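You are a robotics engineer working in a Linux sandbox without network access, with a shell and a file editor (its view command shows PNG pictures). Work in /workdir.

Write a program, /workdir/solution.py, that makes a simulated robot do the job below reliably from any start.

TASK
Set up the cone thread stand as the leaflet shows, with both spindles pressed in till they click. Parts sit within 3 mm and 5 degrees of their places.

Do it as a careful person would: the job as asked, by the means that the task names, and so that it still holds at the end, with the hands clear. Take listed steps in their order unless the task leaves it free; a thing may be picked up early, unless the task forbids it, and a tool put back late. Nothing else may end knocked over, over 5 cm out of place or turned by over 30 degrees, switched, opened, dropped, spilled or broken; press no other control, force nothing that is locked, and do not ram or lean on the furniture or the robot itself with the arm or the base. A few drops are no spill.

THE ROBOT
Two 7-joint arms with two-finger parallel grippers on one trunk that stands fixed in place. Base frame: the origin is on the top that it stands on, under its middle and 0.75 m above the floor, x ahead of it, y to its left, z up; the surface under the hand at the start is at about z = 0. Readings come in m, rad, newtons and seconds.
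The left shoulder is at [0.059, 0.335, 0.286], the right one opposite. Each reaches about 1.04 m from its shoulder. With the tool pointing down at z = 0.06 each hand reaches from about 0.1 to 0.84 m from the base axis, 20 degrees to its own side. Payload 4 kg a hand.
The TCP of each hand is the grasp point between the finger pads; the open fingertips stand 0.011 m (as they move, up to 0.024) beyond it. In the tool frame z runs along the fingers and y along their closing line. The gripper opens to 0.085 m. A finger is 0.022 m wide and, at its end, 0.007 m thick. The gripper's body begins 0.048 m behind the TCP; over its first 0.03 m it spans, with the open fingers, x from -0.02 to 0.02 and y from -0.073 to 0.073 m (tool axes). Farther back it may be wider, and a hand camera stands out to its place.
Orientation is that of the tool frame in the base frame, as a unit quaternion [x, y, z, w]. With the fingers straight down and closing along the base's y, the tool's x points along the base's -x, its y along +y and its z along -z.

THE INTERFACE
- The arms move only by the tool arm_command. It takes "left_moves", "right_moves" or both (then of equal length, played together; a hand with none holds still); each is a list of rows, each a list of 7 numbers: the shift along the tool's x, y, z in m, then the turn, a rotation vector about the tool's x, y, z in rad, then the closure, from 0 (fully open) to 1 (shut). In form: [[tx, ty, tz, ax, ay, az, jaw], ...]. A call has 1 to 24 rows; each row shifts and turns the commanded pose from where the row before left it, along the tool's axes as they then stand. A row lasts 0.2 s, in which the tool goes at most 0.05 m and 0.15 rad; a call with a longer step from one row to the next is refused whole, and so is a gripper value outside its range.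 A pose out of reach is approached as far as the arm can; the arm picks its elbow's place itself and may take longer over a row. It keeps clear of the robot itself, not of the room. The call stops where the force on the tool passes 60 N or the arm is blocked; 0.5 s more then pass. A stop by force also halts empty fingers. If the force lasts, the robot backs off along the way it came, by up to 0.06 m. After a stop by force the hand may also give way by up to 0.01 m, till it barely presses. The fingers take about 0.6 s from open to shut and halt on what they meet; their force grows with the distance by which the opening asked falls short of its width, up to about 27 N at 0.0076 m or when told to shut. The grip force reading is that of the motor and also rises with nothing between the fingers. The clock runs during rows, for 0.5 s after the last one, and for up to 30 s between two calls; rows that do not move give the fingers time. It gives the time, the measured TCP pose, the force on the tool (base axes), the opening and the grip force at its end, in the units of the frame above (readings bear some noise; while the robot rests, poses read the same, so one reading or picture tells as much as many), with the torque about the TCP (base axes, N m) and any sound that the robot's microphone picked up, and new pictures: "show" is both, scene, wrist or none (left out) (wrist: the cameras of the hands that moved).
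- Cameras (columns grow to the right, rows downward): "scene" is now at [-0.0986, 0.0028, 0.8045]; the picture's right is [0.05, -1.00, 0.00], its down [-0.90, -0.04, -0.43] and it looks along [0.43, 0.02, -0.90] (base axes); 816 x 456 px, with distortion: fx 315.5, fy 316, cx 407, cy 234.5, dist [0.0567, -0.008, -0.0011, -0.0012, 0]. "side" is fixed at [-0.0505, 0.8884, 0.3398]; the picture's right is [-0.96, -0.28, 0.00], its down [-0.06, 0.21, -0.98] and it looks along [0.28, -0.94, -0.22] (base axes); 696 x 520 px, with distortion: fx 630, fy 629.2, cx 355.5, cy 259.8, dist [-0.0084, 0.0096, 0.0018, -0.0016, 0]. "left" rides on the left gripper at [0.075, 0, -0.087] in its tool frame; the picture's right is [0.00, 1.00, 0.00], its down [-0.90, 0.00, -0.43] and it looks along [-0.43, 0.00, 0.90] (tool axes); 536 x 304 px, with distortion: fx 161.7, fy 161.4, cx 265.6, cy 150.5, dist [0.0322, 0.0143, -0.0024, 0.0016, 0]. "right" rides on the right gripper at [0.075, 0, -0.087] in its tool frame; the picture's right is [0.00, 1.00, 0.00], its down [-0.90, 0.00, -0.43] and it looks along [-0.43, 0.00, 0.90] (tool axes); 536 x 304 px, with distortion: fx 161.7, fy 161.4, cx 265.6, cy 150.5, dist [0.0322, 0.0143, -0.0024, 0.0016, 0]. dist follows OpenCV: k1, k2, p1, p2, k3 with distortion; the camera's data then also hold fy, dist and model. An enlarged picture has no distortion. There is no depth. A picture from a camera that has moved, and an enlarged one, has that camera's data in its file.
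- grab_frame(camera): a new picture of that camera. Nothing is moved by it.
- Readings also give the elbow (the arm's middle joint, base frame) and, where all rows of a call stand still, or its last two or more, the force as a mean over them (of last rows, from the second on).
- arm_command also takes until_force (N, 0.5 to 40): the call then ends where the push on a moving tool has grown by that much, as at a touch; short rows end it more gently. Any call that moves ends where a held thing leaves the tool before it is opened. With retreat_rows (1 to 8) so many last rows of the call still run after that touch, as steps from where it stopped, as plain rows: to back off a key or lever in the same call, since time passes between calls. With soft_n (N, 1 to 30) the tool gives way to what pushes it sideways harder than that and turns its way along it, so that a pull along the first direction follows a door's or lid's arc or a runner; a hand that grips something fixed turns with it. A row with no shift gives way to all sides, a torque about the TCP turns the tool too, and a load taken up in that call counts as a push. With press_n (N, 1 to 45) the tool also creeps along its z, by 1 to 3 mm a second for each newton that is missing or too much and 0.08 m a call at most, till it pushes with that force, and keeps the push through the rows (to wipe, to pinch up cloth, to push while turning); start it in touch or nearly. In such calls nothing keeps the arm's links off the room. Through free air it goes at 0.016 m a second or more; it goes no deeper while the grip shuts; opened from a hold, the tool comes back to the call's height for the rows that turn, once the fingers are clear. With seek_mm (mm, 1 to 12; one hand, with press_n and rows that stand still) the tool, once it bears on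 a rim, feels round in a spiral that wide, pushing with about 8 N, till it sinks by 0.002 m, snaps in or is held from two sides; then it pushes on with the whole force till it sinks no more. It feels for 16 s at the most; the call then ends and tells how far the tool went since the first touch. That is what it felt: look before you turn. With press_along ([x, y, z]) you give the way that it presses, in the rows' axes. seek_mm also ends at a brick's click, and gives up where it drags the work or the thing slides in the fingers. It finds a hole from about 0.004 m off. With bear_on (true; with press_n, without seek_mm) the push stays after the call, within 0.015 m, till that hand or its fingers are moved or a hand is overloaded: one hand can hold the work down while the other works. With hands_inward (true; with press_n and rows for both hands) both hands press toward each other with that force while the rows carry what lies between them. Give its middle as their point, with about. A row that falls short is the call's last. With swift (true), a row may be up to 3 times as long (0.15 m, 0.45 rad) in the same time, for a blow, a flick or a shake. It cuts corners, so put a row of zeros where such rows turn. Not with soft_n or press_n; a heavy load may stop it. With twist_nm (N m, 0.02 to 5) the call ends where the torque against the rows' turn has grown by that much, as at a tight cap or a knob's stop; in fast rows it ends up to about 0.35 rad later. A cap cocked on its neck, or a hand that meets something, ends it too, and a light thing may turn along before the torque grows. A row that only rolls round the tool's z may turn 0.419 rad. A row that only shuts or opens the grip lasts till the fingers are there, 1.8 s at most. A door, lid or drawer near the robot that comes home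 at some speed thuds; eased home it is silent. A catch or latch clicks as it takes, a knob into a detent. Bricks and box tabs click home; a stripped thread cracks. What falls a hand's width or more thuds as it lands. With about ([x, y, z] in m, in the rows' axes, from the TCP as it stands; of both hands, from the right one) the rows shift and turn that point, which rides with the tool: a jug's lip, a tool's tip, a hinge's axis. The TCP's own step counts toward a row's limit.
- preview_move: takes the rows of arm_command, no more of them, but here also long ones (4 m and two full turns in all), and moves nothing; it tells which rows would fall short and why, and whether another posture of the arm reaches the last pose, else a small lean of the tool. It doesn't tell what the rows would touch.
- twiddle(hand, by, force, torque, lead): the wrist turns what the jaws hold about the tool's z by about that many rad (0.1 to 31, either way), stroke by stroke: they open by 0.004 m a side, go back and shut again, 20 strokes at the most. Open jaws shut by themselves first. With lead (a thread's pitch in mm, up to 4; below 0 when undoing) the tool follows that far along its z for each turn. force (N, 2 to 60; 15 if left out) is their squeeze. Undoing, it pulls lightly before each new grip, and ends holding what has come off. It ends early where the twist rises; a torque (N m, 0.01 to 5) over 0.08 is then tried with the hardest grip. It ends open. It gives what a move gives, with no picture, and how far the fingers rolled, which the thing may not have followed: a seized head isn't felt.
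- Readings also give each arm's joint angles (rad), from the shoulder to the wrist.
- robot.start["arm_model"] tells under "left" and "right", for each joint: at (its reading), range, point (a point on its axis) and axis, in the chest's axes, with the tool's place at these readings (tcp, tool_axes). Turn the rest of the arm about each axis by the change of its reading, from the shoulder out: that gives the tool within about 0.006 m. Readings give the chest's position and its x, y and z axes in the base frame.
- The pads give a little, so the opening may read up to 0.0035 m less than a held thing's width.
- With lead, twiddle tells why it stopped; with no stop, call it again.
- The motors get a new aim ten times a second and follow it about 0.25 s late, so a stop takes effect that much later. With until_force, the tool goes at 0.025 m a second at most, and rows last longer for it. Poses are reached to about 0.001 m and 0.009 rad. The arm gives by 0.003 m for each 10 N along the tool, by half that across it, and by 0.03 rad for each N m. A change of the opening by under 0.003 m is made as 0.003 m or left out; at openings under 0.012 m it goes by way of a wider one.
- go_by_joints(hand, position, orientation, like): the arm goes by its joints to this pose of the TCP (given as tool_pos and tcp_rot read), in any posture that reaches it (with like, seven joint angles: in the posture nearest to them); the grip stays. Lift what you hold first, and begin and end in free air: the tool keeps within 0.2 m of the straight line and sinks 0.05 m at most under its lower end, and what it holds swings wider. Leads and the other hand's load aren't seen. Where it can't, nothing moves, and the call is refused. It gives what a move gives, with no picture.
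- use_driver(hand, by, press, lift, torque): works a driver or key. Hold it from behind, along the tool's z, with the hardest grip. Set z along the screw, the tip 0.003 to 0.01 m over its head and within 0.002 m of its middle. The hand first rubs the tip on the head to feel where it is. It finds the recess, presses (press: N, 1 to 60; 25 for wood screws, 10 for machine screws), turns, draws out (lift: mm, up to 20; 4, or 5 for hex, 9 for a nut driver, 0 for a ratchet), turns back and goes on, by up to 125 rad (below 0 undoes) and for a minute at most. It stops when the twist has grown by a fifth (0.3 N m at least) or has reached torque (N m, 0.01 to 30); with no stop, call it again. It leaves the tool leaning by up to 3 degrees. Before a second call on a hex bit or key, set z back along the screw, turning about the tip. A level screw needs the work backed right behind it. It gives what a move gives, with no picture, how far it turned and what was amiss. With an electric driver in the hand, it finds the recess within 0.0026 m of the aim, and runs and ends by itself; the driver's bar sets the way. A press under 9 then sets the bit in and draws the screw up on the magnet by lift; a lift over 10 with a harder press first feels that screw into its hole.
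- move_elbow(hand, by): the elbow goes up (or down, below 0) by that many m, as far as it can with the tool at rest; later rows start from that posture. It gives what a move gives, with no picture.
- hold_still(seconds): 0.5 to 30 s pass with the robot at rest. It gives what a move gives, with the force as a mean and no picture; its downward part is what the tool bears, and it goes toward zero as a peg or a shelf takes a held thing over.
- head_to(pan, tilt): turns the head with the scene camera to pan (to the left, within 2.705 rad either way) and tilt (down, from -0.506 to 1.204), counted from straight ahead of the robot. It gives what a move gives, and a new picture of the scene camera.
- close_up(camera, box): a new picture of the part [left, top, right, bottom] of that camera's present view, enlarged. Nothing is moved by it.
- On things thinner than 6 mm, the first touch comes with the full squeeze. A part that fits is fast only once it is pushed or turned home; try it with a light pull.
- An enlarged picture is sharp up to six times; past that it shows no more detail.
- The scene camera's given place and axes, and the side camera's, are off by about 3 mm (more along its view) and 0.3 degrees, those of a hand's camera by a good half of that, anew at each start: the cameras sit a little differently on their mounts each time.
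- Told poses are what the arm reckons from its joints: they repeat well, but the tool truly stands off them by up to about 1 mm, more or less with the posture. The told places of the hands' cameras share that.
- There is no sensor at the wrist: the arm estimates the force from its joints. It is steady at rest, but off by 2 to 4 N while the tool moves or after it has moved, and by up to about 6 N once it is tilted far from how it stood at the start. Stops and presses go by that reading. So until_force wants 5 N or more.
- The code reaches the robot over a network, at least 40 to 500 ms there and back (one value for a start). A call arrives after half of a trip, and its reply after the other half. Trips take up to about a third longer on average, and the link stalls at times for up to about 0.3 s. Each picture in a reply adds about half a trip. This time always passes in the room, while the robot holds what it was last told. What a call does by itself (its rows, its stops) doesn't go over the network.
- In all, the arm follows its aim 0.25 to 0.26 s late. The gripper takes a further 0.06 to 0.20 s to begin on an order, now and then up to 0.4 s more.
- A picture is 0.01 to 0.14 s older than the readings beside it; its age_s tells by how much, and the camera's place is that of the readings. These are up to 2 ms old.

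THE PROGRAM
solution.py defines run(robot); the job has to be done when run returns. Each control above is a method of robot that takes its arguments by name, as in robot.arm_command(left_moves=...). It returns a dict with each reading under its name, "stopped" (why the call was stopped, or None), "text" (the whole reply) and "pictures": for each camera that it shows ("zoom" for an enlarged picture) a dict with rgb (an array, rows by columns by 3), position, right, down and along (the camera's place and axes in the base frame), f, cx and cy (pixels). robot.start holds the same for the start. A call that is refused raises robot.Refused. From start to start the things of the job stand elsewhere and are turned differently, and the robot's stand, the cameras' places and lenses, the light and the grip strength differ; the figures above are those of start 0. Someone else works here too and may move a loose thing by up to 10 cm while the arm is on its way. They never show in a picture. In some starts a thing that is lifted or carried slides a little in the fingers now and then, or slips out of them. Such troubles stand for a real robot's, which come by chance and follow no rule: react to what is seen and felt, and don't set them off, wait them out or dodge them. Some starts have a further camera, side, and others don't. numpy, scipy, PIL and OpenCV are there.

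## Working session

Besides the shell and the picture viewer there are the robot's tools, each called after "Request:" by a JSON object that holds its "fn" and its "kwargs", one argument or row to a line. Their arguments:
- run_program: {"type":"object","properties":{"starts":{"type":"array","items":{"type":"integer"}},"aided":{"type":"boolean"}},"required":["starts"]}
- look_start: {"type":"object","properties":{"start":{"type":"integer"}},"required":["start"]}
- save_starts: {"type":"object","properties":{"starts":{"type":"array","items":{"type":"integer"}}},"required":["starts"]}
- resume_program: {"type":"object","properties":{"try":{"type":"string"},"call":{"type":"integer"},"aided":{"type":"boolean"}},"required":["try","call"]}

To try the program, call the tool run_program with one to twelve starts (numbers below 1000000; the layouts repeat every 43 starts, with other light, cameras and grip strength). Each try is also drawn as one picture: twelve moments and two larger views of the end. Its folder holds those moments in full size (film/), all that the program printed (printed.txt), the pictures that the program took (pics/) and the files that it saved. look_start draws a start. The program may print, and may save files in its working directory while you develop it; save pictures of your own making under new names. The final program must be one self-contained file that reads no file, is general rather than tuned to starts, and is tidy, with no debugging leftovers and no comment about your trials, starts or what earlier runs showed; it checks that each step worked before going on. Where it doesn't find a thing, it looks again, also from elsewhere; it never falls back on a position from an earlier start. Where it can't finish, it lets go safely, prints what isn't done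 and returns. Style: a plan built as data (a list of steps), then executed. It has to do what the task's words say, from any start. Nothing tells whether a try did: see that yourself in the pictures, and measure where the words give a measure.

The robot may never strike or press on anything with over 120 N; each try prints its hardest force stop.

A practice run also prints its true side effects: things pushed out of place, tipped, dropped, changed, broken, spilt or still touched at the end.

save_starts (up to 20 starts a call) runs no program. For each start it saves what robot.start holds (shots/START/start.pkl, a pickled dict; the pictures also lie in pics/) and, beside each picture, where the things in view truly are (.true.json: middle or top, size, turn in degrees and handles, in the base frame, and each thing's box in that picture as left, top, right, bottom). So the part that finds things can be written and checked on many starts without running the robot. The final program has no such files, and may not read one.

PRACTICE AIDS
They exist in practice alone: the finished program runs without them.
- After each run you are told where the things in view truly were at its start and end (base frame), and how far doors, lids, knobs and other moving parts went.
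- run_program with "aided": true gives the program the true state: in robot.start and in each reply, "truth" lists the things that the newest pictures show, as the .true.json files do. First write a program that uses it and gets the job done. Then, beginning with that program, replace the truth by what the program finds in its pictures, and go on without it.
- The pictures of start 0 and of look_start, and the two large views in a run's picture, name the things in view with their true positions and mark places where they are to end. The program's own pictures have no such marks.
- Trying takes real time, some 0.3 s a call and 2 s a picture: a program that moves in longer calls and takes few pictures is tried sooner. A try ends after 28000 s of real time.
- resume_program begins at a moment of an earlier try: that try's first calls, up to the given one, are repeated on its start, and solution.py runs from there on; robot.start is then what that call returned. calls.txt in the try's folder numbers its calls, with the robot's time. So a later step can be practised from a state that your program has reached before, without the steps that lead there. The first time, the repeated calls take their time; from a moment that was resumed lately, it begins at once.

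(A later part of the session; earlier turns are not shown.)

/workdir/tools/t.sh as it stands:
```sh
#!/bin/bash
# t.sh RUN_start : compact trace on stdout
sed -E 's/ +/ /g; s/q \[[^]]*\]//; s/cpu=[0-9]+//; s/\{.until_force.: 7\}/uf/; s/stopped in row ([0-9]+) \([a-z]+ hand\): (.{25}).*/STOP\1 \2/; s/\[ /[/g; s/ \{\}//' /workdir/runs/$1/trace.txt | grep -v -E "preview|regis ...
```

Request:
{"fn": "run_program", "kwargs": {
  "starts": [3,10,13,26,22,5],
  "aided": true
}}

```text
start 3: the program ran to its end; ended at 272 s after 218 calls; force stops 0; side effects: none; picture: runs/017_start3/film.png
truly, at the start (base frame, m): thread stand base middle [0.31, 0.007, 0.017], turned 6.0 degrees; cone holder middle [0.314, 0.279, 0.027], turned -117.0 degrees; thread cone middle [0.234, -0.365, 0.043], turned 46.0 degrees; cone holder middle [0.324, 0.19, 0.027], turned -100.0 degrees; thread cone middle [0.268, -0.159, 0.051], turned -159.0 degrees; guide mast middle [0.363, -0.239, 0.121], turned -91.0 degrees; spindle middle [0.376, 0.307, 0.051], turned -90.0 degrees; spindle middle [0.377, 0.257, 0.051], turned -90.0 degrees; thread stand leaflet middle [0.576, -0.079, 0.133], turned -88.0 degrees; thread cone board middle [0.303, -0.238, 0.017], turned -91.0 degrees; spindle board middle [0.322, 0.257, 0.012], turned -90.0 degrees
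truly, at the end (base frame, m): thread stand base middle [0.31, 0.007, 0.017], turned 6.0 degrees; cone holder middle [0.314, 0.279, 0.027], turned -117.0 degrees; thread cone middle [0.234, -0.365, 0.043], turned 46.0 degrees; cone holder middle [0.324, 0.19, 0.027], turned -100.0 degrees; thread cone middle [0.268, -0.159, 0.051], turned -159.0 degrees; guide mast middle [0.363, -0.239, 0.121], turned -91.0 degrees; spindle middle [0.368, 0.013, 0.05], turned 105.0 degrees; spindle middle [0.252, 0.002, 0.05], turned -115.0 degrees; thread stand leaflet middle [0.576, -0.079, 0.133], turned -88.0 degrees; thread cone board middle [0.303, -0.238, 0.017], turned -91.0 degrees; spindle board middle [0.322, 0.257, 0.012], turned -90.0 degrees; doll quilt middle [0.434, 0.464, 0.021], its own corners [[0.407, 0.5, 0.001], [0.343, 0.368, 0.013], [0.494, 0.375, 0.001], [0.448, 0.553, 0.005]], 28% lying open
press the left spindle into the base: INJECTED drop of spindle
done: press the left spindle into the base
press the right spindle into the base: the hand met something on its way to the spindle
press the right spindle into the base: the hand met something on its way to the spindle
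done: press the right spindle into the base
slide a holder onto the left spindle: no way for the right hand to its station
slide a holder onto the left spindle: no way for the right hand to its station
slide a holder onto the left spindle: no way for the right hand to its station
slide a holder onto the left spindle: no way for the right hand to its station
slide a holder onto the left spindle: no way for the right hand to its station
slide a holder onto the left spindle: no way for the right hand to its station
slide a holder onto the left spindle: no way for the right hand to its station
slide a holder onto the left spindle: no way for the right hand to its station
slide a holder onto the left spindle: no way for the right hand to its station
slide a holder onto the left spindle: no way for the right hand to its station
no way for the right hand to its station
not done: slide a holder onto the left spindle
not done: slide a holder onto the right spindle
not done: set the red cone on the left holder
not done: set the blue cone on the right holder
not done: stand the mast in its socket, eyes over the cones

start 10: the program ran to its end; ended at 580 s after 420 calls; force stops 0; side effects: none; picture: runs/017_start10/film.png
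truly, at the start (base frame, m): thread stand base middle [0.218, -0.028, 0.017], turned 84.0 degrees; cone holder middle [0.244, 0.138, 0.023], turned 65.0 degrees; thread cone middle [0.16, -0.321, 0.043], turned -33.0 degrees; cone holder middle [0.407, 0.148, 0.024], turned -25.0 degrees; thread cone middle [0.293, -0.214, 0.051], turned 15.0 degrees; guide mast middle [0.365, -0.245, 0.121], turned -90.0 degrees; spindle middle [0.36, 0.285, 0.051], turned -90.0 degrees; spindle middle [0.36, 0.235, 0.051], turned -90.0 degrees; thread stand leaflet middle [0.556, -0.008, 0.133], turned -87.0 degrees; thread cone board middle [0.305, -0.245, 0.017], turned -90.0 degrees; spindle board middle [0.305, 0.235, 0.012], turned -90.0 degrees
truly, at the end (base frame, m): thread stand base middle [0.218, -0.028, 0.017], turned 84.0 degrees; cone holder middle [0.223, 0.03, 0.039], turned -14.0 degrees; thread cone middle [0.211, -0.084, 0.067], turned -23.0 degrees; cone holder middle [0.212, -0.085, 0.039], turned -167.0 degrees; thread cone middle [0.222, 0.03, 0.067], turned -65.0 degrees; guide mast middle [0.218, -0.027, 0.12], turned -96.0 degrees; spindle middle [0.223, 0.03, 0.05], turned -110.0 degrees; spindle middle [0.212, -0.085, 0.05], turned -65.0 degrees; doll quilt middle [0.434, 0.464, 0.021], its own corners [[0.407, 0.5, 0.001], [0.343, 0.368, 0.013], [0.494, 0.375, 0.001], [0.448, 0.553, 0.005]], 28% lying open; thread cone board middle [0.307, -0.246, 0.017], turned -89.0 degrees; spindle board middle [0.305, 0.235, 0.012], turned -90.0 degrees
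press the left spindle into the base: INJECTED drop of spindle
done: press the left spindle into the base
done: press the right spindle into the base
done: slide a holder onto the left spindle
done: slide a holder onto the right spindle
done: set the red cone on the left holder
done: set the blue cone on the right holder
stand the mast in its socket, eyes over the cones: INJECTED drop of mast
stand the mast in its socket, eyes over the cones: the mast had to be moved first
done: stand the mast in its socket, eyes over the cones

start 13: the program ran to its end; ended at 339 s after 222 calls; force stops 0; side effects: none; picture: runs/017_start13/film.png
truly, at the start (base frame, m): thread stand base middle [0.236, 0.012, 0.017], turned -123.0 degrees; cone holder middle [0.307, 0.161, 0.027], turned 8.0 degrees; thread cone middle [0.158, -0.387, 0.023], turned -53.0 degrees; cone holder middle [0.275, 0.297, 0.027], turned 24.0 degrees; thread cone middle [0.265, -0.181, 0.051], turned -53.0 degrees; guide mast middle [0.349, -0.253, 0.121], turned -95.0 degrees; spindle middle [0.349, 0.276, 0.051], turned -95.0 degrees; spindle middle [0.345, 0.226, 0.051], turned -95.0 degrees; thread stand leaflet middle [0.566, 0.087, 0.133], turned -86.0 degrees; thread cone board middle [0.289, -0.248, 0.017], turned -95.0 degrees; spindle board middle [0.29, 0.23, 0.012], turned -95.0 degrees
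truly, at the end (base frame, m): thread stand base middle [0.236, 0.012, 0.017], turned -123.0 degrees; cone holder middle [0.308, 0.162, 0.027], turned 8.0 degrees; thread cone middle [0.158, -0.387, 0.023], turned -53.0 degrees; cone holder middle [0.275, 0.298, 0.027], turned 24.0 degrees; thread cone middle [0.265, -0.181, 0.051], turned -53.0 degrees; guide mast middle [0.349, -0.253, 0.121], turned -95.0 degrees; spindle middle [0.394, 0.247, 0.004], turned -5.0 degrees; spindle middle [0.268, 0.06, 0.05], turned -123.0 degrees; doll quilt middle [0.434, 0.464, 0.021], its own corners [[0.407, 0.5, 0.001], [0.343, 0.368, 0.013], [0.494, 0.375, 0.001], [0.448, 0.553, 0.005]], 28% lying open; thread cone board middle [0.289, -0.248, 0.017], turned -95.0 degrees; spindle board middle [0.29, 0.232, 0.012], turned -95.0 degrees
press the left spindle into the base: INJECTED drop of spindle
done: press the left spindle into the base
press the right spindle into the base: the hand met something on its way to the spindle
press the right spindle into the base: no way to move the spindle
press the right spindle into the base: the hand met something on its way to the spindle
press the right spindle into the base: no way to move the spindle
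press the right spindle into the base: the hand met something on its way to the spindle
press the right spindle into the base: no way to move the spindle
press the right spindle into the base: the hand met something on its way to the spindle
press the right spindle into the base: no way to move the spindle
press the right spindle into the base: the hand met something on its way to the spindle
press the right spindle into the base: no way to move the spindle
not done: press the right spindle into the base
not done: slide a holder onto the left spindle
not done: slide a holder onto the right spindle
not done: set the red cone on the left holder
not done: set the blue cone on the right holder
not done: stand the mast in its socket, eyes over the cones

start 26: the program ran to its end; ended at 752 s after 555 calls; force stops 0; side effects: none; picture: runs/017_start26/film.png
truly, at the start (base frame, m): thread stand base middle [0.25, -0.025, 0.017], turned 176.0 degrees; cone holder middle [0.254, 0.329, 0.024], turned 20.0 degrees; thread cone middle [0.23, -0.31, 0.051], turned 149.0 degrees; cone holder middle [0.405, 0.188, 0.023], turned 49.0 degrees; thread cone middle [0.284, -0.193, 0.051], turned -115.0 degrees; guide mast middle [0.36, -0.243, 0.121], turned -91.0 degrees; spindle middle [0.36, 0.278, 0.051], turned -96.0 degrees; spindle middle [0.355, 0.229, 0.051], turned -96.0 degrees; thread stand leaflet middle [0.584, 0.004, 0.133], turned -90.0 degrees; thread cone board middle [0.3, -0.242, 0.017], turned -91.0 degrees; spindle board middle [0.3, 0.234, 0.012], turned -96.0 degrees
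truly, at the end (base frame, m): thread stand base middle [0.25, -0.025, 0.017], turned 176.0 degrees; cone holder middle [0.192, -0.021, 0.039], turned -2.0 degrees; thread cone middle [0.308, -0.028, 0.067], turned 161.0 degrees; cone holder middle [0.308, -0.029, 0.039], turned -150.0 degrees; thread cone middle [0.193, -0.021, 0.067], turned -148.0 degrees; guide mast middle [0.422, -0.391, 0.006], turned -90.0 degrees; spindle middle [0.192, -0.021, 0.05], turned 31.0 degrees; spindle middle [0.308, -0.029, 0.05], turned -79.0 degrees; doll quilt middle [0.434, 0.464, 0.021], its own corners [[0.407, 0.5, 0.001], [0.343, 0.368, 0.013], [0.494, 0.375, 0.001], [0.448, 0.553, 0.005]], 28% lying open; thread cone board middle [0.3, -0.242, 0.017], turned -91.0 degrees; spindle board middle [0.3, 0.234, 0.012], turned -96.0 degrees
press the left spindle into the base: INJECTED drop of spindle
done: press the left spindle into the base
done: press the right spindle into the base
done: slide a holder onto the left spindle
done: slide a holder onto the right spindle
done: set the red cone on the left holder
done: set the blue cone on the right holder
stand the mast in its socket, eyes over the cones: INJECTED drop of mast
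stand the mast in its socket, eyes over the cones: the mast had to be moved first
stand the mast in its socket, eyes over the cones: the mast slipped out of the fingers
stand the mast in its socket, eyes over the cones: the mast had to be moved first
stand the mast in its socket, eyes over the cones: the mast had to be moved first
stand the mast in its socket, eyes over the cones: the mast had to be moved first
stand the mast in its socket, eyes over the cones: the mast slipped out of the fingers
stand the mast in its socket, eyes over the cones: the mast had to be moved first
stand the mast in its socket, eyes over the cones: the mast had to be moved first
stand the mast in its socket, eyes over the cones: the mast had to be moved first
not done: stand the mast in its socket, eyes over the cones

start 22: the program ran to its end; ended at 1869 s after 1124 calls; force stops 0; side effects: none; picture: runs/017_start22/film.png
truly, at the start (base frame, m): thread stand base middle [0.251, 0.006, 0.017], turned -10.0 degrees; cone holder middle [0.242, 0.327, 0.023], turned 80.0 degrees; thread cone middle [0.19, -0.337, 0.043], turned -168.0 degrees; cone holder middle [0.28, 0.15, 0.027], turned -141.0 degrees; thread cone middle [0.299, -0.196, 0.051], turned 39.0 degrees; guide mast middle [0.379, -0.274, 0.121], turned -94.0 degrees; spindle middle [0.35, 0.278, 0.051], turned -90.0 degrees; spindle middle [0.35, 0.228, 0.051], turned -90.0 degrees; thread stand leaflet middle [0.547, 0.055, 0.133], turned -92.0 degrees; thread cone board middle [0.319, -0.27, 0.017], turned -94.0 degrees; spindle board middle [0.295, 0.228, 0.012], turned -90.0 degrees; doll quilt middle [0.434, 0.464, 0.021], its own corners [[0.407, 0.5, 0.001], [0.343, 0.368, 0.013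], [0.494, 0.375, 0.001], [0.448, 0.553, 0.005]], 28% lying open
truly, at the end (base frame, m): thread stand base middle [0.251, 0.006, 0.017], turned -10.0 degrees; cone holder middle [0.308, -0.005, 0.039], turned 71.0 degrees; thread cone middle [0.194, 0.016, 0.067], turned -178.0 degrees; cone holder middle [0.194, 0.016, 0.039], turned 136.0 degrees; thread cone middle [0.309, -0.005, 0.067], turned -1.0 degrees; guide mast middle [0.327, -0.1, 0.113], turned -44.0 degrees; spindle middle [0.194, 0.016, 0.05], turned -70.0 degrees; spindle middle [0.308, -0.005, 0.05], turned -70.0 degrees; doll quilt middle [0.434, 0.464, 0.021], its own corners [[0.407, 0.5, 0.001], [0.343, 0.368, 0.013], [0.494, 0.375, 0.001], [0.448, 0.553, 0.005]], 28% lying open; thread cone board middle [0.317, -0.27, 0.017], turned -94.0 degrees; spindle board middle [0.294, 0.226, 0.012], turned -89.0 degrees
press the left spindle into the base: INJECTED drop of spindle
done: press the left spindle into the base
press the right spindle into the base: the fingers closed to 0 mm on the spindle
press the right spindle into the base: the fingers closed to 0 mm on the spindle
press the right spindle into the base: the spindle is not where it was
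done: press the right spindle into the base
slide a holder onto the left spindle: the holder is not where it was
done: slide a holder onto the left spindle
done: slide a holder onto the right spindle
done: set the red cone on the left holder
done: set the blue cone on the right holder
stand the mast in its socket, eyes over the cones: INJECTED drop of mast
stand the mast in its socket, eyes over the cones: can't find the mast
stand the mast in its socket, eyes over the cones: the mast is not where it was
stand the mast in its socket, eyes over the cones: can't find the mast
stand the mast in its socket, eyes over the cones: can't find the mast
stand the mast in its socket, eyes over the cones: can't find the mast
stand the mast in its socket, eyes over the cones: the mast is not where it was
stand the mast in its socket, eyes over the cones: the mast is not where it was
stand the mast in its socket, eyes over the cones: the mast is not where it was
stand the mast in its socket, eyes over the cones: the mast is not where it was
not done: stand the mast in its socket, eyes over the cones

start 5: the program ran to its end; ended at 585 s after 498 calls; force stops 0; side effects: none; picture: runs/017_start5/film.png
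truly, at the start (base frame, m): thread stand base middle [0.235, 0.025, 0.017], turned 113.0 degrees; cone holder middle [0.396, 0.133, 0.019], turned -93.0 degrees; thread cone middle [0.236, -0.324, 0.051], turned 151.0 degrees; cone holder middle [0.234, 0.207, 0.025], turned 111.0 degrees; thread cone middle [0.16, -0.096, 0.023], turned -162.0 degrees; guide mast middle [0.354, -0.253, 0.121], turned -91.0 degrees; spindle middle [0.378, 0.31, 0.051], turned -82.0 degrees; spindle middle [0.386, 0.26, 0.051], turned -82.0 degrees; thread stand leaflet middle [0.546, -0.105, 0.133], turned -93.0 degrees; spindle board middle [0.331, 0.252, 0.012], turned -82.0 degrees; thread cone board middle [0.294, -0.253, 0.017], turned -91.0 degrees; doll quilt middle [0.434, 0.464, 0.021], its own corners [[0.407, 0.5, 0.001], [0.343, 0.368, 0.013], [0.494, 0.375, 0.001], [0.448, 0.553, 0.005]], 28% lying open
truly, at the end (base frame, m): thread stand base middle [0.235, 0.025, 0.017], turned 113.0 degrees; cone holder middle [0.258, -0.028, 0.039], turned -43.0 degrees; thread cone middle [0.258, -0.028, 0.067], turned 172.0 degrees; cone holder middle [0.212, 0.078, 0.039], turned 128.0 degrees; thread cone middle [0.211, 0.078, 0.067], turned 36.0 degrees; guide mast middle [0.235, 0.025, 0.12], turned 113.0 degrees; spindle middle [0.258, -0.028, 0.05], turned -82.0 degrees; spindle middle [0.212, 0.078, 0.05], turned 84.0 degrees; doll quilt middle [0.434, 0.464, 0.021], its own corners [[0.407, 0.5, 0.001], [0.343, 0.368, 0.013], [0.494, 0.375, 0.001], [0.448, 0.553, 0.005]], 28% lying open; spindle board middle [0.331, 0.252, 0.012], turned -82.0 degrees; thread cone board middle [0.293, -0.253, 0.017], turned -91.0 degrees; thread stand leaflet middle [0.547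, -0.105, 0.133], turned -93.0 degrees
press the left spindle into the base: the spindle slipped out of the fingers
press the left spindle into the base: INJECTED drop of spindle
done: press the left spindle into the base
press the right spindle into the base: the fingers closed to 0 mm on the spindle
done: press the right spindle into the base
slide a holder onto the left spindle: the holder slipped out of the fingers
slide a holder onto the left spindle: the holder is not where it was
done: slide a holder onto the left spindle
done: slide a holder onto the right spindle
set the red cone on the left holder: the red cone slipped out of the fingers
done: set the red cone on the left holder
done: set the blue cone on the right holder
stand the mast in its socket, eyes over the cones: INJECTED drop of mast
done: stand the mast in its socket, eyes over the cones
```

```bash
cd /workdir && tools/t.sh 017_start3 | awk '/done: press the left/{f=1} f' | cut -c1-200 | head -90
```

```text
done: press the left spindle into the base
#148 t=161  left 1 [0.2767, 0.0044, 0.1697] F [1.4, 0.1, -0.1] w 0.0237  
#150 t=171  left 24 [0.2226, -0.0642, 0.2826] F [-0.5, 1.6, 0.4] w 0.0237  
#151 t=176  left 23 [-0.0333, 0.1779, 0.0972] F [0.0, 1.8, 0.8] w 0.0237  
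 fit266 follow SPINDLE ['l90', 's91'] q0.79/0.79 [0.74 0.85] [0.89 0.72] at [46.6 259.1 2.3] moved [-0.3 0.5 -0.2] lean 89.6
#154 t=177  left 1 [-0.033, 0.1792, 0.0978] F [0.5, 2.2, 0.5] w 0.0237  
#155 t=179  left 9 uf [-0.0144, 0.1914, 0.063] F [-0.9, 0.0, 1.0] w 0.0237  
 fit267 follow SPINDLE ['l92'] q0.75/0.75 [0.75] [0.84] at [46.8 258.5 2.1] moved [0.3 -0.6 -0.2] lean 89.2
#157 t=180  left 1 [-0.0147, 0.1911, 0.0631] F [-0.8, 0.2, 1.0] w 0.0237  
#158 t=183  left 8 uf [0.0029, 0.2024, 0.0298] F [2.4, 0.1, 1.9] w 0.0237  STOP8 the force on the tool cha
#159 t=184  left 4 [-0.0327, 0.1794, 0.0981] F [0.3, 0.4, 1.5] w 0.0237  
press the right spindle into the base: the hand met something on its way to the spindle
#161 t=191  left 24 [-0.3744, 0.0621, 0.2533] F [-0.6, 1.3, 1.1] w 0.0237  
#162 t=196  left 22 [-0.0319, 0.179, 0.0962] F [-0.3, 0.8, 1.0] w 0.0237  
 fit268 follow SPINDLE ['l93', 's94'] q0.89/0.89 [0.94 0.82] [1. 0.72] at [47. 260.2 2.2] moved [0.1 1.7 0. ] lean 90.0
#165 t=197  left 1 [-0.0333, 0.1804, 0.0965] F [-0.1, 1.8, 0.4] w 0.0237  
#166 t=200  left 9 uf [-0.015, 0.1926, 0.0627] F [1.6, 0.0, 0.7] w 0.0237  
 fit269 follow SPINDLE ['l95'] q0.91/0.91 [0.91] [1.] at [46.1 260.5 1.1] moved [-0.9 0.3 -1.1] lean 90.6
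#168 t=200  left 1 [-0.0159, 0.1907, 0.0615] F [0.7, -0.3, 1.6] w 0.0237  
#169 t=203  left 9 uf [0.0017, 0.2035, 0.0295] F [1.0, 1.7, 2.1] w 0.0237  STOP9 the force on the tool cha
#170 t=205  left 5 [-0.0365, 0.1785, 0.0958] F [0.0, -0.5, 0.7] w 0.0237  
press the right spindle into the base: the hand met something on its way to the spindle
#172 t=211  left 24 [0.1456, 0.121, 0.2955] F [1.5, 0.8, 1.2] w 0.0237  
#173 t=216  left 24 [0.3409, 0.3115, 0.367] F [0.9, -0.2, 1.1] w 0.0237  
#174 t=219  left 11 [0.3503, 0.369, 0.3713] F [0.3, 1.0, 2.5] w 0.0237  
#175 t=220  left 1 [0.3503, 0.3691, 0.3711] F [-0.1, 1.2, 2.2] w 0.0852  
#176 t=222  right 1 [0.3505, -0.3698, 0.3688] F [1.5, -1.1, -0.6] w 0.0241  
#178 t=227  right 24 [0.3199, 0.0519, 0.2191] F [3.4, -0.5, 0.5] w 0.0241  
#179 t=231  right 15 [0.0049, 0.1964, 0.105] F [2.6, 0.7, -0.5] w 0.0241  
 fit270 follow SPINDLE ['r96', 'l97'] q0.75/0.75 [0.76 0.75] [1. 1.] at [46.9 258.6 -1.6] moved [0.8 -1.9 -2.7] lean 88.7
#182 t=232  right 1 [0.0082, 0.1958, 0.1052] F [2.3, 0.9, 0.5] w 0.0241  
#183 t=234  right 8 uf [0.0118, 0.2017, 0.0654] F [1.0, 1.7, 1.1] w 0.0241  
 fit271 follow SPINDLE ['r98'] q0.75/0.75 [0.75] [0.96] at [47.8 258.9 1.8] moved [0.9 0.2 3.4] lean 90.7
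#185 t=235  right 1 [0.0112, 0.2018, 0.0658] F [0.5, 0.5, 0.6] w 0.0241  
#186 t=237  right 8 uf [0.0136, 0.207, 0.0277] F [2.2, 0.6, 0.6] w 0.0241  
 fit272 follow SPINDLE ['r99'] q0.80/0.80 [0.8] [1.] at [47.4 258.1 3.6] moved [-0.4 -0.8 1.8] lean 89.9
#188 t=238  right 1 uf [0.0143, 0.2061, 0.0274] F [1.5, 0.7, -0.1] w 0.0241  
#189 t=240  right 12 uf [0.0142, 0.2061, 0.0256] F [1.9, 0.3, 1.2] w 0.0241  STOP7 the force on the tool cha
#190 t=241  right 1 uf [0.0142, 0.2059, 0.0267] F [1.7, 0.6, 0.0] w 0.0241  
 grasp right spindle tilt 80 pinch cost 9.4
#191 t=242  right 1 [0.0142, 0.2059, 0.0267] F [1.7, 0.6, 0.1] w 0.0081  
#192 t=244  right 3 [0.0144, 0.2062, 0.0584] F [-0.1, -0.1, -1.6] w 0.0081  
#194 t=250  right 24 [0.416, 0.1853, 0.1851] F [4.0, -0.4, -3.9] w 0.0081  
#195 t=253  right 15 [0.3766, -0.0083, 0.1147] F [4.0, -2.3, -1.6] w 0.0081  
 fit273 follow BASE ['r100', 's101'] q0.90/0.90 [0.97 0.89] [0.13 0.94] at [310.7 7. -1.2] moved [-0.1 -0.6 -0.1] lean 0.0
#198 t=255  right 4 uf [0.377, -0.0087, 0.0962] F [4.6, -1.8, -2.1] w 0.0081  
 fit277 gauge SPINDLE ['r102', 's103', 'l104'] q0.88/0.88 [0.9 0.92 0.82] [0.37 0.72 0.56] at [368.3 12.6 34.7] moved [-0.8 -0.1 0.5] lean 0.8
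 align spindle [0.06 0.12 -11.73] 0.84 [0.9 0.92 0.82] [0.43 0.43 0.32]
#202 t=257  right 3 uf [0.3762, -0.0086, 0.0839] F [2.5, -2.2, -2.2] w 0.0081  
#203 t=258  right 1 uf [0.376, -0.0089, 0.0851] F [3.0, -2.4, -2.4] w 0.0081  
#204 t=259  right 1 uf [0.376, -0.0089, 0.085] F [3.0, -2.4, -2.5] w 0.0081  
#205 t=259  right 1 uf [0.3772, -0.0087, 0.0836] F [2.9, -2.4, -2.4] w 0.0081  
#206 t=260  right 1 uf [0.3759, -0.0086, 0.0848] F [3.6, -2.5, -3.3] w 0.0081  
 fit281 gauge SPINDLE ['s106', 'l107'] q0.80/0.80 [0.83 0.77] [0.74 0.58] at [367.9 12.6 23. ] moved [0.2 -0.2 -0.3] lean 0.4
 align spindle [0.46 0.11 0.02] 0.4 [0.83 0.77] [0.68 0.46 0.35]
#210 t=262  right 1 uf [0.376, -0.0086, 0.0847] F [3.7, -2.6, -3.3] w 0.0081  
#211 t=264  right 8 uf [0.3765, -0.0079, 0.0738] F [3.5, -2.2, -3.5] w 0.0081  
 down False [0.6 0.7 -10.9] 5.6 False
#212 t=266  right 8 uf [0.3767, -0.0079, 0.0693] F [3.4, -2.0, -2.8] w 0.0081  STOP8 the force on the tool cha
 down True [0.8 0.7 -15.4] 1.1 False
#213 t=268  right 5 {'until_force': 25} [0.3763, -0.0066, 0.0676] F [2.5, -4.4, 8.6] w 0.0081  ['heard: snap']
 down False [-0.1 2.9 -16.7] -0.2 True
#214 t=269  right 1 [0.3761, -0.008, 0.0674] F [3.6, -1.9, -3.7] w 0.0289  
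#215 t=271  right 5 [0.4045, -0.0817, 0.0774] F [4.0, -2.0, -3.8] w 0.0289  
 fit285 gauge SPINDLE ['r108', 's109', 'l110'] q0.81/0.81 [0.82 0.79 0.82] [1. 1. 1.] at [368.6 12.8 6.3] moved [0.2 0. -0.1] lean 0.0
 seated [0.24 -0. -0.08] 0.0 [0.82 0.79 0.82]
done: press the right spindle into the base
slide a holder onto the left spindle: no way for the right hand to its station
slide a holder onto the left spindle: no way for the right hand to its station
slide a holder onto the left spindle: no way for the right hand to its station
slide a holder onto the left spindle: no way for the right hand to its station
slide a holder onto the left spindle: no way for the right hand to its station
slide a holder onto the left spindle: no way for the right hand to its station
slide a holder onto the left spindle: no way for the right hand to its station
slide a holder onto the left spindle: no way for the right hand to its station
slide a holder onto the left spindle: no way for the right hand to its station
slide a holder onto the left spindle: no way for the right hand to its station
no way for the right hand to its station
not done: slide a holder onto the left spindle
not done: slide a holder onto the right spindle
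not done: set the red cone on the left holder
not done: set the blue cone on the right holder
not done: stand the mast in its socket, eyes over the cones
```

View /workdir/runs/017_start3/film.png

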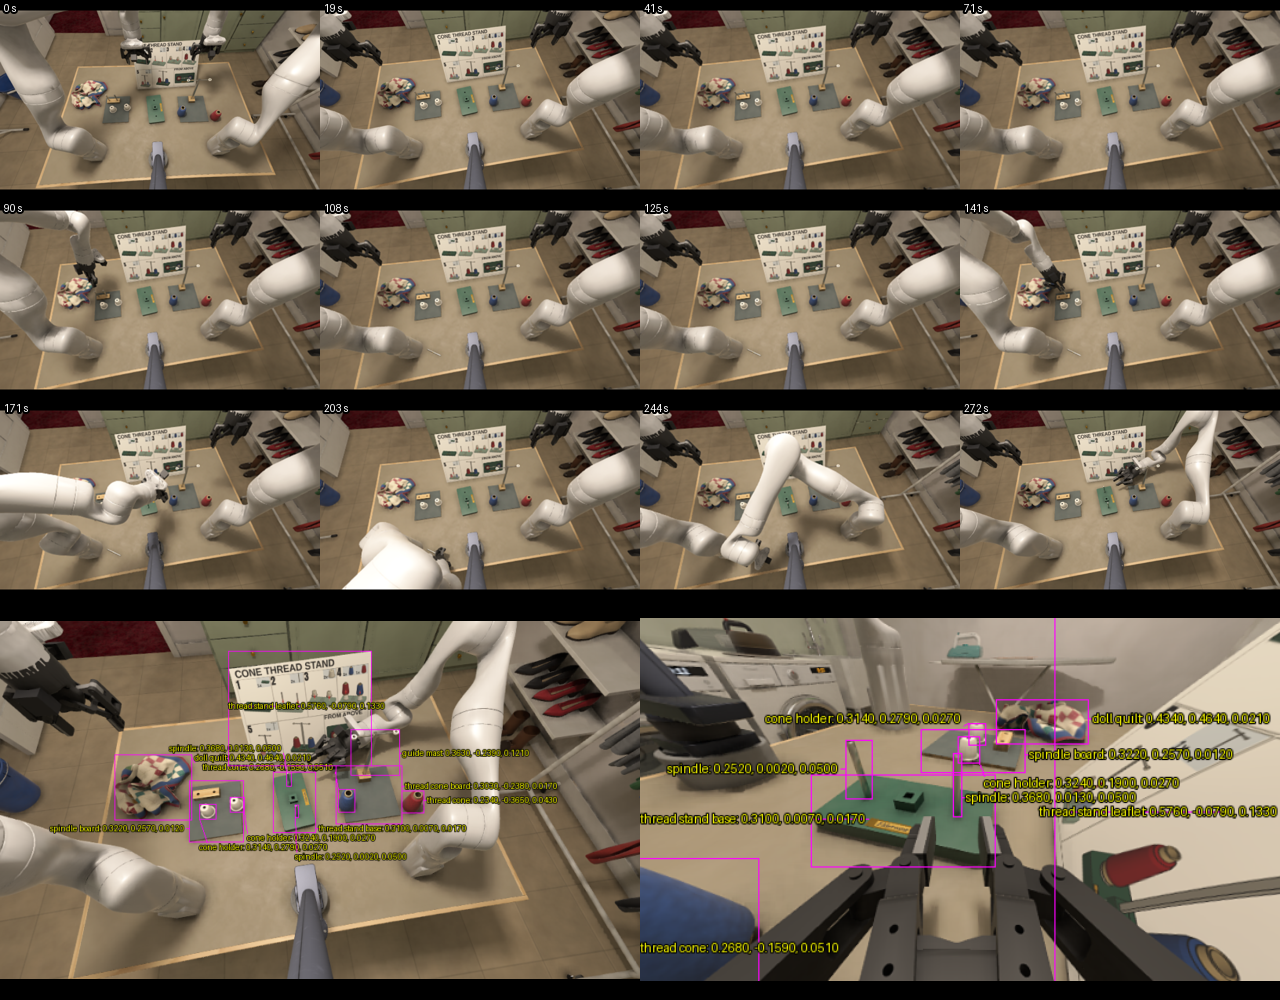

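```bash
cd /workdir && tools/t.sh 017_start13 | grep -E "spot|grasp|fit.*(follow|spot) SPINDLE|STOP|spindle:|base:" | cut -c1-190 | sed -n 1,40p; echo; tools/t.sh 017_start22 | awk '/done: press the left/{f=1} /done: press the right/{f=0} f' | grep -v -E "align|gauge" | cut -c1-190 | head -64
```

```text
 fit130 follow SPINDLE ['l29', 's30'] q0.76/0.76 [0.8 0.73] [1. 1.] at [346.1 273. 7.6] moved [-0.7 -0.1 0.7] lean 2.8
 fit131 follow SPINDLE ['l31'] q0.78/0.78 [0.78] [1.] at [346.2 272.9 8. ] moved [0.1 -0.1 0.5] lean 2.7
 fit132 follow SPINDLE ['l32'] q0.78/0.78 [0.78] [1.] at [345.4 272.4 7. ] moved [-0.8 -0.5 -1. ] lean 2.6
 grasp left spindle tilt 15 cost 0.8
press the left spindle into the base: INJECTED drop of spindle
 fit133 spot SPINDLE ['l35', 's36'] q0.28/0.28 [0.34 0.22] [1. 1.] at [346.9 272.8 7.3] moved [-1.8 -3.4 -0.6] lean 2.4
 fit134 spot SPINDLE ['s37', 'l38'] q0.21/0.21 [0.23 0.19] [1. 1.] at [269.2 59.8 10.9] moved [0.4 0.2 3.7] lean 1.4
 fit159 spot SPINDLE ['l39', 's40'] q0.78/0.78 [0.82 0.73] [1. 0.86] at [388.7 202.7 9.7] moved [2. 1.9 -1.1] lean 90.5
 spot spindle True [0.392 0.245 0.009] 91 [([0.394, 0.247, 0.004], 90), ([0.345, 0.226, 0.051], 0)]
 fit162 follow SPINDLE ['l41', 's42'] q0.76/0.76 [0.86 0.66] [1. 1.] at [341.7 222.9 7.5] moved [-1.1 0.9 -0.2] lean 2.8
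 fit163 follow SPINDLE ['l43'] q0.85/0.85 [0.85] [1.] at [341.8 222.9 7.8] moved [0.1 0.1 0.3] lean 2.8
 fit164 follow SPINDLE ['l44'] q0.82/0.82 [0.82] [1.] at [341.6 222.8 7.2] moved [-0.2 -0.1 -0.5] lean 2.6
 grasp left spindle tilt 15 cost 0.9
#102 t=161  left 8 uf [0.2726, 0.0595, 0.0956] F [1.4, 0.5, 2.1] w 0.0077  STOP7 the force on the tool cha
 fit178 follow SPINDLE ['l56', 's57'] q0.71/0.71 [0.61 0.8 ] [1. 1.] at [397.3 288.4 3.5] moved [1.6 1. -5.4] lean 89.7
 fit179 follow SPINDLE ['l58'] q0.74/0.74 [0.74] [1.] at [397.5 288.7 3.4] moved [0.2 0.3 -0.1] lean 89.9
#118 t=185  left 9 uf [0.3916, 0.2126, 0.033] F [1.1, -1.2, 2.9] w 0.0235  STOP9 the force on the tool cha
press the right spindle into the base: the hand met something on its way to the spindle
press the right spindle into the base: no way to move the spindle
 fit180 spot SPINDLE ['l61', 's62'] q0.27/0.27 [0.25 0.28] [1. 1.] at [342.3 221.4 6.6] moved [-2.3 -5.1 -1.4] lean 2.1
 fit181 spot SPINDLE ['l63', 's64'] q0.28/0.28 [0.35 0.21] [1. 1.] at [346.6 272.9 6.4] moved [-2.1 -3.4 -1.6] lean 2.3
 fit182 spot SPINDLE ['s65', 'r66'] q0.18/0.18 [0.26 0.1 ] [1. 1.] at [206.4 -37.9 7.2] moved [2.7 -0.5 0.8] lean 1.3
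 fit207 spot SPINDLE ['l67', 's68'] q0.79/0.79 [0.78 0.79] [1. 1.] at [388.6 204.4 6.6] moved [4.7 2.5 -5. ] lean 90.6
 spot spindle True [0.392 0.247 0.006] 91 [([0.394, 0.247, 0.004], 90), ([0.268, 0.06, 0.05], 0)]
 fit210 follow SPINDLE ['l69', 's70'] q0.74/0.74 [0.65 0.82] [1. 1.] at [397.3 289.7 2.8] moved [1.6 0.6 -3. ] lean 90.1
 fit211 follow SPINDLE ['l71'] q0.74/0.74 [0.74] [1.] at [397.6 289.9 3. ] moved [0.4 0.2 0.2] lean 90.1
#143 t=221  left 9 uf [0.3923, 0.2119, 0.0329] F [1.2, -1.4, 2.4] w 0.0244  STOP9 the force on the tool cha
press the right spindle into the base: the hand met something on its way to the spindle
press the right spindle into the base: no way to move the spindle
 fit212 spot SPINDLE ['l74', 's75'] q0.29/0.29 [0.26 0.32] [1. 1.] at [342.8 222.6 7.3] moved [-1.8 -3.9 -0.7] lean 2.3
 fit213 spot SPINDLE ['l76', 's77'] q0.27/0.27 [0.28 0.25] [1. 1.] at [352.2 278.9 12.2] moved [3.6 2.7 4.3] lean 0.6
 fit214 spot SPINDLE ['s78', 'r79'] q0.19/0.19 [0.27 0.11] [1. 1.] at [206.3 -37.9 7.4] moved [2.6 -0.5 1.1] lean 1.3
 fit239 spot SPINDLE ['l80', 's81'] q0.79/0.79 [0.84 0.74] [1. 1.] at [388.4 202.7 6.8] moved [4.4 0.8 -4.7] lean 90.5
 spot spindle True [0.392 0.245 0.006] 91 [([0.394, 0.247, 0.004], 90), ([0.268, 0.06, 0.05], 0)]
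 fit242 follow SPINDLE ['l82', 's83'] q0.74/0.74 [0.69 0.79] [1. 1.] at [397.1 288.9 3.4] moved [1.8 1.5 -2.7] lean 89.8
 fit243 follow SPINDLE ['l84'] q0.70/0.70 [0.7] [1.] at [397.6 289.2 3.2] moved [0.4 0.3 -0.2] lean 90.0
#168 t=256  left 9 uf [0.3915, 0.2117, 0.0328] F [1.1, -1.5, 2.3] w 0.0235  STOP9 the force on the tool cha
press the right spindle into the base: the hand met something on its way to the spindle
press the right spindle into the base: no way to move the spindle
 fit244 spot SPINDLE ['l87', 's88'] q0.28/0.28 [0.24 0.32] [1. 1.] at [342.9 222.6 7.2] moved [-1.8 -3.8 -0.8] lean 2.3

done: press the left spindle into the base
#105 t=166  left 18 [0.3495, 0.3703, 0.369] F [1.1, -4.5, 1.7] w 0.0277  
#106 t=168  left 1 [0.3498, 0.3694, 0.3683] F [1.0, -4.7, 1.2] w 0.0848  
#107 t=169  right 1 [0.35, -0.3696, 0.3702] F [1.4, 0.3, -0.9] w 0.0244  
#109 t=175  right 24 [0.1607, 0.101, 0.1343] F [3.1, -0.6, 2.4] w 0.0244  
#110 t=178  right 7 [0.1302, 0.1268, 0.0969] F [3.2, -3.6, 2.8] w 0.0244  
 fit178 follow SPINDLE ['r56', 'l57'] q0.91/0.91 [0.89 0.92] [1. 1.] at [241.8 142.9 5.3] moved [-1.2 -0.1 1.1] lean 92.9
#113 t=180  right 1 [0.1258, 0.1238, 0.0944] F [3.1, -2.6, 1.4] w 0.0244  
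#114 t=182  right 9 uf [0.1494, 0.1223, 0.06] F [2.1, -2.4, 2.7] w 0.0244  
 fit179 follow SPINDLE ['r58'] q0.85/0.85 [0.85] [1.] at [241.2 143.7 6. ] moved [-0.6 0.8 0.7] lean 94.3
#116 t=184  right 1 [0.1483, 0.1225, 0.0587] F [2.1, -1.5, 2.0] w 0.0244  
#117 t=186  right 8 uf [0.1706, 0.1239, 0.0292] F [-0.1, -1.8, 6.3] w 0.0244  
 fit180 follow SPINDLE ['r59'] q0.80/0.80 [0.8] [1.] at [240.3 144.1 7.3] moved [-0.9 0.5 1.3] lean 95.5
#119 t=188  right 1 uf [0.1708, 0.1235, 0.0293] F [0.7, -0.5, 6.4] w 0.0244  
#120 t=190  right 12 uf [0.1702, 0.1256, 0.0287] F [1.4, -2.2, 3.4] w 0.0244  STOP7 the force on the tool cha
#121 t=191  right 1 uf [0.1702, 0.1255, 0.0289] F [2.0, -2.0, 3.2] w 0.0244  
#122 t=192  right 1 uf [0.17, 0.1253, 0.0301] F [1.1, -1.5, 1.6] w 0.0244  
 grasp right spindle tilt 59 pinch cost 8.0
#123 t=194  right 1 [0.1698, 0.1264, 0.0323] F [1.6, -1.7, 5.4] w 0.0  
#124 t=196  right 1 [0.1697, 0.1264, 0.0323] F [2.1, -2.3, 1.1] w 0.0241  
#125 t=197  right 5 [0.1216, 0.1252, 0.0934] F [3.4, -2.4, 0.6] w 0.0241  
press the right spindle into the base: the fingers closed to 0 mm on the spindle
#127 t=204  right 24 [0.3868, -0.2701, 0.3437] F [1.7, 0.2, 0.8] w 0.0241  
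#128 t=206  right 6 [0.3499, -0.3694, 0.3718] F [1.6, -1.1, -0.2] w 0.0241  
#129 t=208  right 1 [0.3499, -0.3694, 0.3718] F [1.5, -1.2, -0.3] w 0.0851  
#130 t=209  left 1 [0.3498, 0.3694, 0.3682] F [0.8, -4.7, 1.4] w 0.0244  
#132 t=216  left 24 [0.2858, 0.1397, 0.123] F [1.2, -1.9, 2.4] w 0.0244  
#133 t=217  left 2 [0.2649, 0.1279, 0.1024] F [2.2, -0.6, 1.5] w 0.0244  
 fit181 follow SPINDLE ['l60', 's61'] q0.76/0.76 [0.69 0.82] [1. 1.] at [161.6 116.1 1. ] moved [-0.2 3.6 1.9] lean 88.3
#136 t=219  left 1 [0.2719, 0.1294, 0.0983] F [0.6, -0.8, 2.3] w 0.0244  
#137 t=222  left 9 uf [0.2509, 0.1302, 0.0639] F [1.6, -1.4, 3.9] w 0.0244  
 fit182 follow SPINDLE ['l62'] q0.80/0.80 [0.8] [1.] at [162.5 116.4 1.9] moved [0.8 0.4 0.9] lean 88.6
#139 t=223  left 1 [0.2514, 0.1304, 0.0639] F [1.0, -2.8, 2.9] w 0.0244  
#140 t=226  left 8 uf [0.2297, 0.1341, 0.03] F [1.2, -2.4, 1.4] w 0.0244  
 fit183 follow SPINDLE ['l63'] q0.72/0.72 [0.72] [1.] at [162.4 116.3 2. ] moved [-0. -0.1 0.1] lean 88.0
#142 t=227  left 1 uf [0.2313, 0.1325, 0.0302] F [1.5, -1.1, 0.4] w 0.0244  
#143 t=229  left 12 uf [0.2314, 0.1324, 0.0299] F [2.1, -2.0, 1.5] w 0.0244  STOP3 the force on the tool cha
#144 t=230  left 1 uf [0.2313, 0.1324, 0.0312] F [1.3, -2.7, 0.3] w 0.0244  
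 grasp left spindle tilt 59 pinch cost 7.9
#145 t=232  left 1 [0.2314, 0.1318, 0.0325] F [1.3, -2.5, 6.4] w 0.0  
#146 t=233  left 1 [0.2315, 0.1316, 0.0327] F [-0.1, -3.1, 1.4] w 0.0241  
#147 t=235  left 4 [0.2733, 0.1272, 0.0989] F [0.5, -1.4, 1.3] w 0.0241  
press the right spindle into the base: the fingers closed to 0 mm on the spindle
#149 t=237  left 1 [0.2717, 0.1286, 0.0996] F [1.5, -1.1, 0.4] w 0.0241  
 fit184 follow SPINDLE ['l64', 's65'] q0.36/0.36 [0.4 0.32] [1. 1.] at [158.2 128. 4.9] moved [-4.3 11.7 2.9] lean 90.4
#152 t=240  left 4 [0.3129, 0.1238, 0.168] F [-0.6, -2.9, 1.7] w 0.0241  
press the right spindle into the base: the spindle is not where it was
#154 t=246  left 24 [0.3595, 0.3537, 0.3536] F [2.3, -3.7, -1.4] w 0.0241  
#155 t=247  left 2 [0.3507, 0.3703, 0.3688] F [2.0, -3.7, -0.5] w 0.0241  
#156 t=249  left 1 [0.351, 0.37, 0.3685] F [2.0, -3.6, -0.6] w 0.0851  
 fit185 spot SPINDLE ['l68', 's69'] q0.22/0.22 [0.24 0.2 ] [1. 1.] at [347.5 221.2 7.5] moved [-1.8 -5.8 -0.7] lean 1.7
 fit186 spot SPINDLE ['l70', 's71'] q0.26/0.26 [0.27 0.24] [1. 1.] at [353. 279.2 10.9] moved [3.7 2.1 2.7] lean 0.5
 fit187 spot SPINDLE ['s72', 'r73'] q0.20/0.20 [0.2 0.2] [1. 1.] at [306.3 -5.2 14.4] moved [-1.1 1. 6.9] lean 0.7
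 fit212 spot SPINDLE ['s74', 'l75'] q0.67/0.67 [0.63 0.71] [1. 1.] at [160.7 139.4 6.2] moved [-3.1 -4. -3.5] lean 87.9
#167 grab_frame ['taken']
 spot spindle True [0.203 0.141 0.008] 88 [([0.194, 0.016, 0.05], 0), ([0.201, 0.141, 0.004], 90)]
#168 t=258  right 1 [0.3499, -0.3694, 0.3717] F [1.5, -1.2, -0.2] w 0.0235  
#170 t=264  right 24 [0.1999, 0.113, 0.1278] F [3.4, -1.8, 1.3] w 0.0235  
#171 t=266  right 4 [0.1316, 0.139, 0.1025] F [3.5, -2.4, 1.6] w 0.0235  
 fit215 follow SPINDLE ['r76', 'l77'] q0.80/0.80 [0.9 0.7] [1. 1.] at [242.8 140. 4.2] moved [-2.8 -1.8 -5.1] lean 91.2
#174 t=268  right 1 [0.1293, 0.138, 0.1015] F [3.4, -1.5, 3.2] w 0.0235  
#175 t=270  right 9 uf [0.1512, 0.1385, 0.0633] F [1.4, -1.8, 1.9] w 0.0235  
 fit216 follow SPINDLE ['r78'] q0.90/0.90 [0.9] [1.] at [243.2 140.4 3.1] moved [0.4 0.4 -1.1] lean 91.9
#177 t=272  right 1 [0.1497, 0.139, 0.0629] F [1.9, -1.8, 1.8] w 0.0235  
```

```bash
cd /workdir && tools/t.sh 017_start26 | awk '/INJECTED drop of mast/{f=1} f' | grep -E "spot|grasp|STOP|cones:" | cut -c1-190 | head -50; echo;  tools/t.sh 017_start22 | awk '/INJECTED drop of mast/{f=1} f' | grep -E " spot mast|grasp|follow|cones:" | cut -c1-190 | head -30
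```

```text
stand the mast in its socket, eyes over the cones: INJECTED drop of mast
 fit276 spot MAST ['r146', 's147'] q0.13/0.13 [0.15 0.1 ] [1. 1.] at [360.9 -250.1 7.5] moved [-1. -7.2 -0.3] lean 2.0
 fit277 spot MAST ['s148', 'r149'] q0.16/0.16 [0.19 0.12] [1. 0.8] at [252.8 -23.5 1.4] moved [2.3 1.4 -5.9] lean 1.9
 fit286 spot MAST ['s150', 'r151'] q0.83/0.83 [0.85 0.81] [0.99 0.99] at [351.3 -188. 12.8] moved [1.1 1.9 0.4] lean 91.8
 spot mast True [0.395 -0.065 0.009] 92 [([0.388, -0.083, 0.011], 92)]
 grasp right mast tilt 65 pinch cost 5.4
#365 t=494  right 23 uf [0.4351, -0.4324, 0.027] F [1.0, 0.4, 1.5] w 0.01  STOP20 the force on the tool cha
stand the mast in its socket, eyes over the cones: the mast had to be moved first
#379 t=512  right 12 uf [0.4285, -0.4334, 0.0263] F [0.8, -0.3, 1.7] w 0.0263  STOP10 the force on the tool cha
 grasp right mast tilt 75 pinch cost 5.1
#384 t=517  right 7 [0.4056, -0.5075, 0.0873] F [1.0, 0.1, 0.1] w 0.0  STOP5 the held thing left the t
stand the mast in its socket, eyes over the cones: the mast slipped out of the fingers
 fit293 spot MAST ['r162', 's163'] q0.13/0.13 [0.15 0.12] [1. 1.] at [360.5 -250.2 6.6] moved [-1.4 -7.2 -1.2] lean 1.7
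 fit294 spot MAST ['s164', 'r165'] q0.14/0.14 [0.17 0.1 ] [1. 0.72] at [253.6 -27.6 10. ] moved [3.1 -2.7 2.7] lean 3.8
 fit303 spot MAST ['r166', 's167'] q0.69/0.69 [0.74 0.65] [1. 1.] at [289.3 -455.8 3.9] moved [-1.6 -1.5 -5.3] lean 90.6
 spot mast True [0.417 -0.482 0.003] 91 [([0.398, -0.477, 0.006], 89)]
#410 t=552  right 12 uf [0.4258, -0.4819, 0.026] F [1.3, 0.2, 1.7] w 0.0259  STOP9 the force on the tool cha
 grasp right mast tilt 75 pinch cost 5.7
#416 t=562  right 23 uf [0.451, -0.3899, 0.0269] F [-1.1, -0.4, 2.0] w 0.01  STOP22 the force on the tool cha
stand the mast in its socket, eyes over the cones: the mast had to be moved first
#430 t=579  right 12 uf [0.4505, -0.39, 0.0262] F [0.4, -1.0, 1.6] w 0.0263  STOP10 the force on the tool cha
 grasp right mast tilt 75 pinch cost 5.1
#437 t=591  right 23 uf [0.4089, -0.516, 0.0267] F [-0.3, -1.1, 0.8] w 0.01  STOP22 the force on the tool cha
stand the mast in its socket, eyes over the cones: the mast had to be moved first
#451 t=607  right 12 uf [0.4087, -0.5177, 0.0264] F [0.0, -0.7, 1.3] w 0.0263  STOP8 the force on the tool cha
 grasp right mast tilt 75 pinch cost 5.1
#457 t=618  right 23 uf [0.4498, -0.4102, 0.0316] F [2.0, 0.2, 1.1] w 0.01  STOP20 the force on the tool cha
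stand the mast in its socket, eyes over the cones: the mast had to be moved first
#471 t=635  right 12 uf [0.4494, -0.4106, 0.0261] F [0.3, -0.8, 1.3] w 0.0263  STOP10 the force on the tool cha
 grasp right mast tilt 75 pinch cost 5.1
#476 t=642  right 7 [0.3892, -0.5363, 0.064] F [0.2, -0.3, -0.2] w 0.0  STOP7 the held thing left the t
stand the mast in its socket, eyes over the cones: the mast slipped out of the fingers
 fit316 spot MAST ['r186', 's187'] q0.12/0.12 [0.13 0.11] [1. 1.] at [358.9 -236.2 6.9] moved [-2.9 6.7 -0.8] lean 1.6
 fit317 spot MAST ['s188', 'r189'] q0.14/0.14 [0.17 0.1 ] [1. 0.74] at [248.5 -18.7 6. ] moved [-2. 6.2 -1.4] lean 0.9
 fit326 spot MAST ['r190', 's191'] q0.69/0.69 [0.58 0.8 ] [1. 1.] at [269. -468.6 5.5] moved [3. -1.8 -3. ] lean 90.1
 spot mast True [0.384 -0.529 0.005] 90 [([0.368, -0.519, 0.005], 90)]
#502 t=675  right 12 uf [0.3934, -0.531, 0.0266] F [0.1, 0.5, 1.6] w 0.0255  STOP9 the force on the tool cha
 grasp right mast tilt 75 pinch cost 5.3
#509 t=686  right 23 uf [0.4289, -0.4351, 0.0286] F [-0.2, -1.3, 0.0] w 0.01  STOP22 the force on the tool cha
stand the mast in its socket, eyes over the cones: the mast had to be moved first
#524 t=704  right 12 uf [0.4285, -0.4355, 0.0261] F [0.6, -0.9, 1.0] w 0.0263  STOP9 the force on the tool cha
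 grasp right mast tilt 75 pinch cost 5.1
#530 t=715  right 23 uf [0.3086, -0.4949, 0.0265] F [0.6, -0.4, 1.4] w 0.01  STOP22 the force on the tool cha
stand the mast in its socket, eyes over the cones: the mast had to be moved first
#544 t=732  right 12 uf [0.3077, -0.4954, 0.0259] F [0.6, -1.0, 0.9] w 0.0263  STOP9 the force on the tool cha
 grasp right mast tilt 75 pinch cost 5.1
#550 t=744  right 23 uf [0.4504, -0.3895, 0.027] F [1.0, -1.0, 0.6] w 0.01  STOP21 the force on the tool cha
stand the mast in its socket, eyes over the cones: the mast had to be moved first

stand the mast in its socket, eyes over the cones: INJECTED drop of mast
 spot mast False [0.283 -0.046 0.243] 4 [([0.327, -0.1, 0.113], 0)]
 spot mast False [0.283 -0.046 0.243] 4 [([0.327, -0.1, 0.113], 0)]
 spot mast False [0.283 -0.046 0.243] 4 [([0.327, -0.1, 0.113], 0)]
 spot mast False [0.283 -0.046 0.243] 4 [([0.327, -0.1, 0.113], 0)]
 spot mast False [0.283 -0.046 0.243] 4 [([0.327, -0.1, 0.113], 0)]
 spot mast False [0.283 -0.046 0.243] 4 [([0.327, -0.1, 0.113], 0)]
stand the mast in its socket, eyes over the cones: can't find the mast
 spot mast False [0.283 -0.046 0.243] 4 [([0.327, -0.1, 0.113], 0)]
 spot mast False [0.283 -0.046 0.243] 4 [([0.327, -0.1, 0.113], 0)]
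 spot mast False [0.283 -0.046 0.243] 4 [([0.327, -0.1, 0.113], 0)]
 spot mast True [0.132 0.592 0.008] 88 [([0.327, -0.1, 0.113], 0)]
 fit474 follow MAST ['l267', 's268'] q0.41/0.41 [0.39 0.45] [1. 0.3] at [-1.8 592.4 2.9] moved [-3.7 -0. -0.2] lean 88.6
stand the mast in its socket, eyes over the cones: the mast is not where it was
 spot mast False [0.132 0.592 0.008] 88 [([0.327, -0.1, 0.113], 0)]
 spot mast False [0.132 0.592 0.008] 88 [([0.327, -0.1, 0.113], 0)]
 spot mast False [0.132 0.592 0.008] 88 [([0.327, -0.1, 0.113], 0)]
 spot mast False [0.132 0.592 0.008] 88 [([0.327, -0.1, 0.113], 0)]
 spot mast False [0.132 0.592 0.008] 88 [([0.327, -0.1, 0.113], 0)]
 spot mast False [0.132 0.592 0.008] 88 [([0.327, -0.1, 0.113], 0)]
stand the mast in its socket, eyes over the cones: can't find the mast
 spot mast False [0.132 0.592 0.008] 88 [([0.327, -0.1, 0.113], 0)]
 spot mast False [0.132 0.592 0.008] 88 [([0.327, -0.1, 0.113], 0)]
 spot mast False [0.132 0.592 0.008] 88 [([0.327, -0.1, 0.113], 0)]
 spot mast False [0.132 0.592 0.008] 88 [([0.327, -0.1, 0.113], 0)]
 spot mast False [0.132 0.592 0.008] 88 [([0.327, -0.1, 0.113], 0)]
 spot mast False [0.132 0.592 0.008] 88 [([0.327, -0.1, 0.113], 0)]
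stand the mast in its socket, eyes over the cones: can't find the mast
 spot mast False [0.132 0.592 0.008] 88 [([0.327, -0.1, 0.113], 0)]
 spot mast False [0.132 0.592 0.008] 88 [([0.327, -0.1, 0.113], 0)]
```

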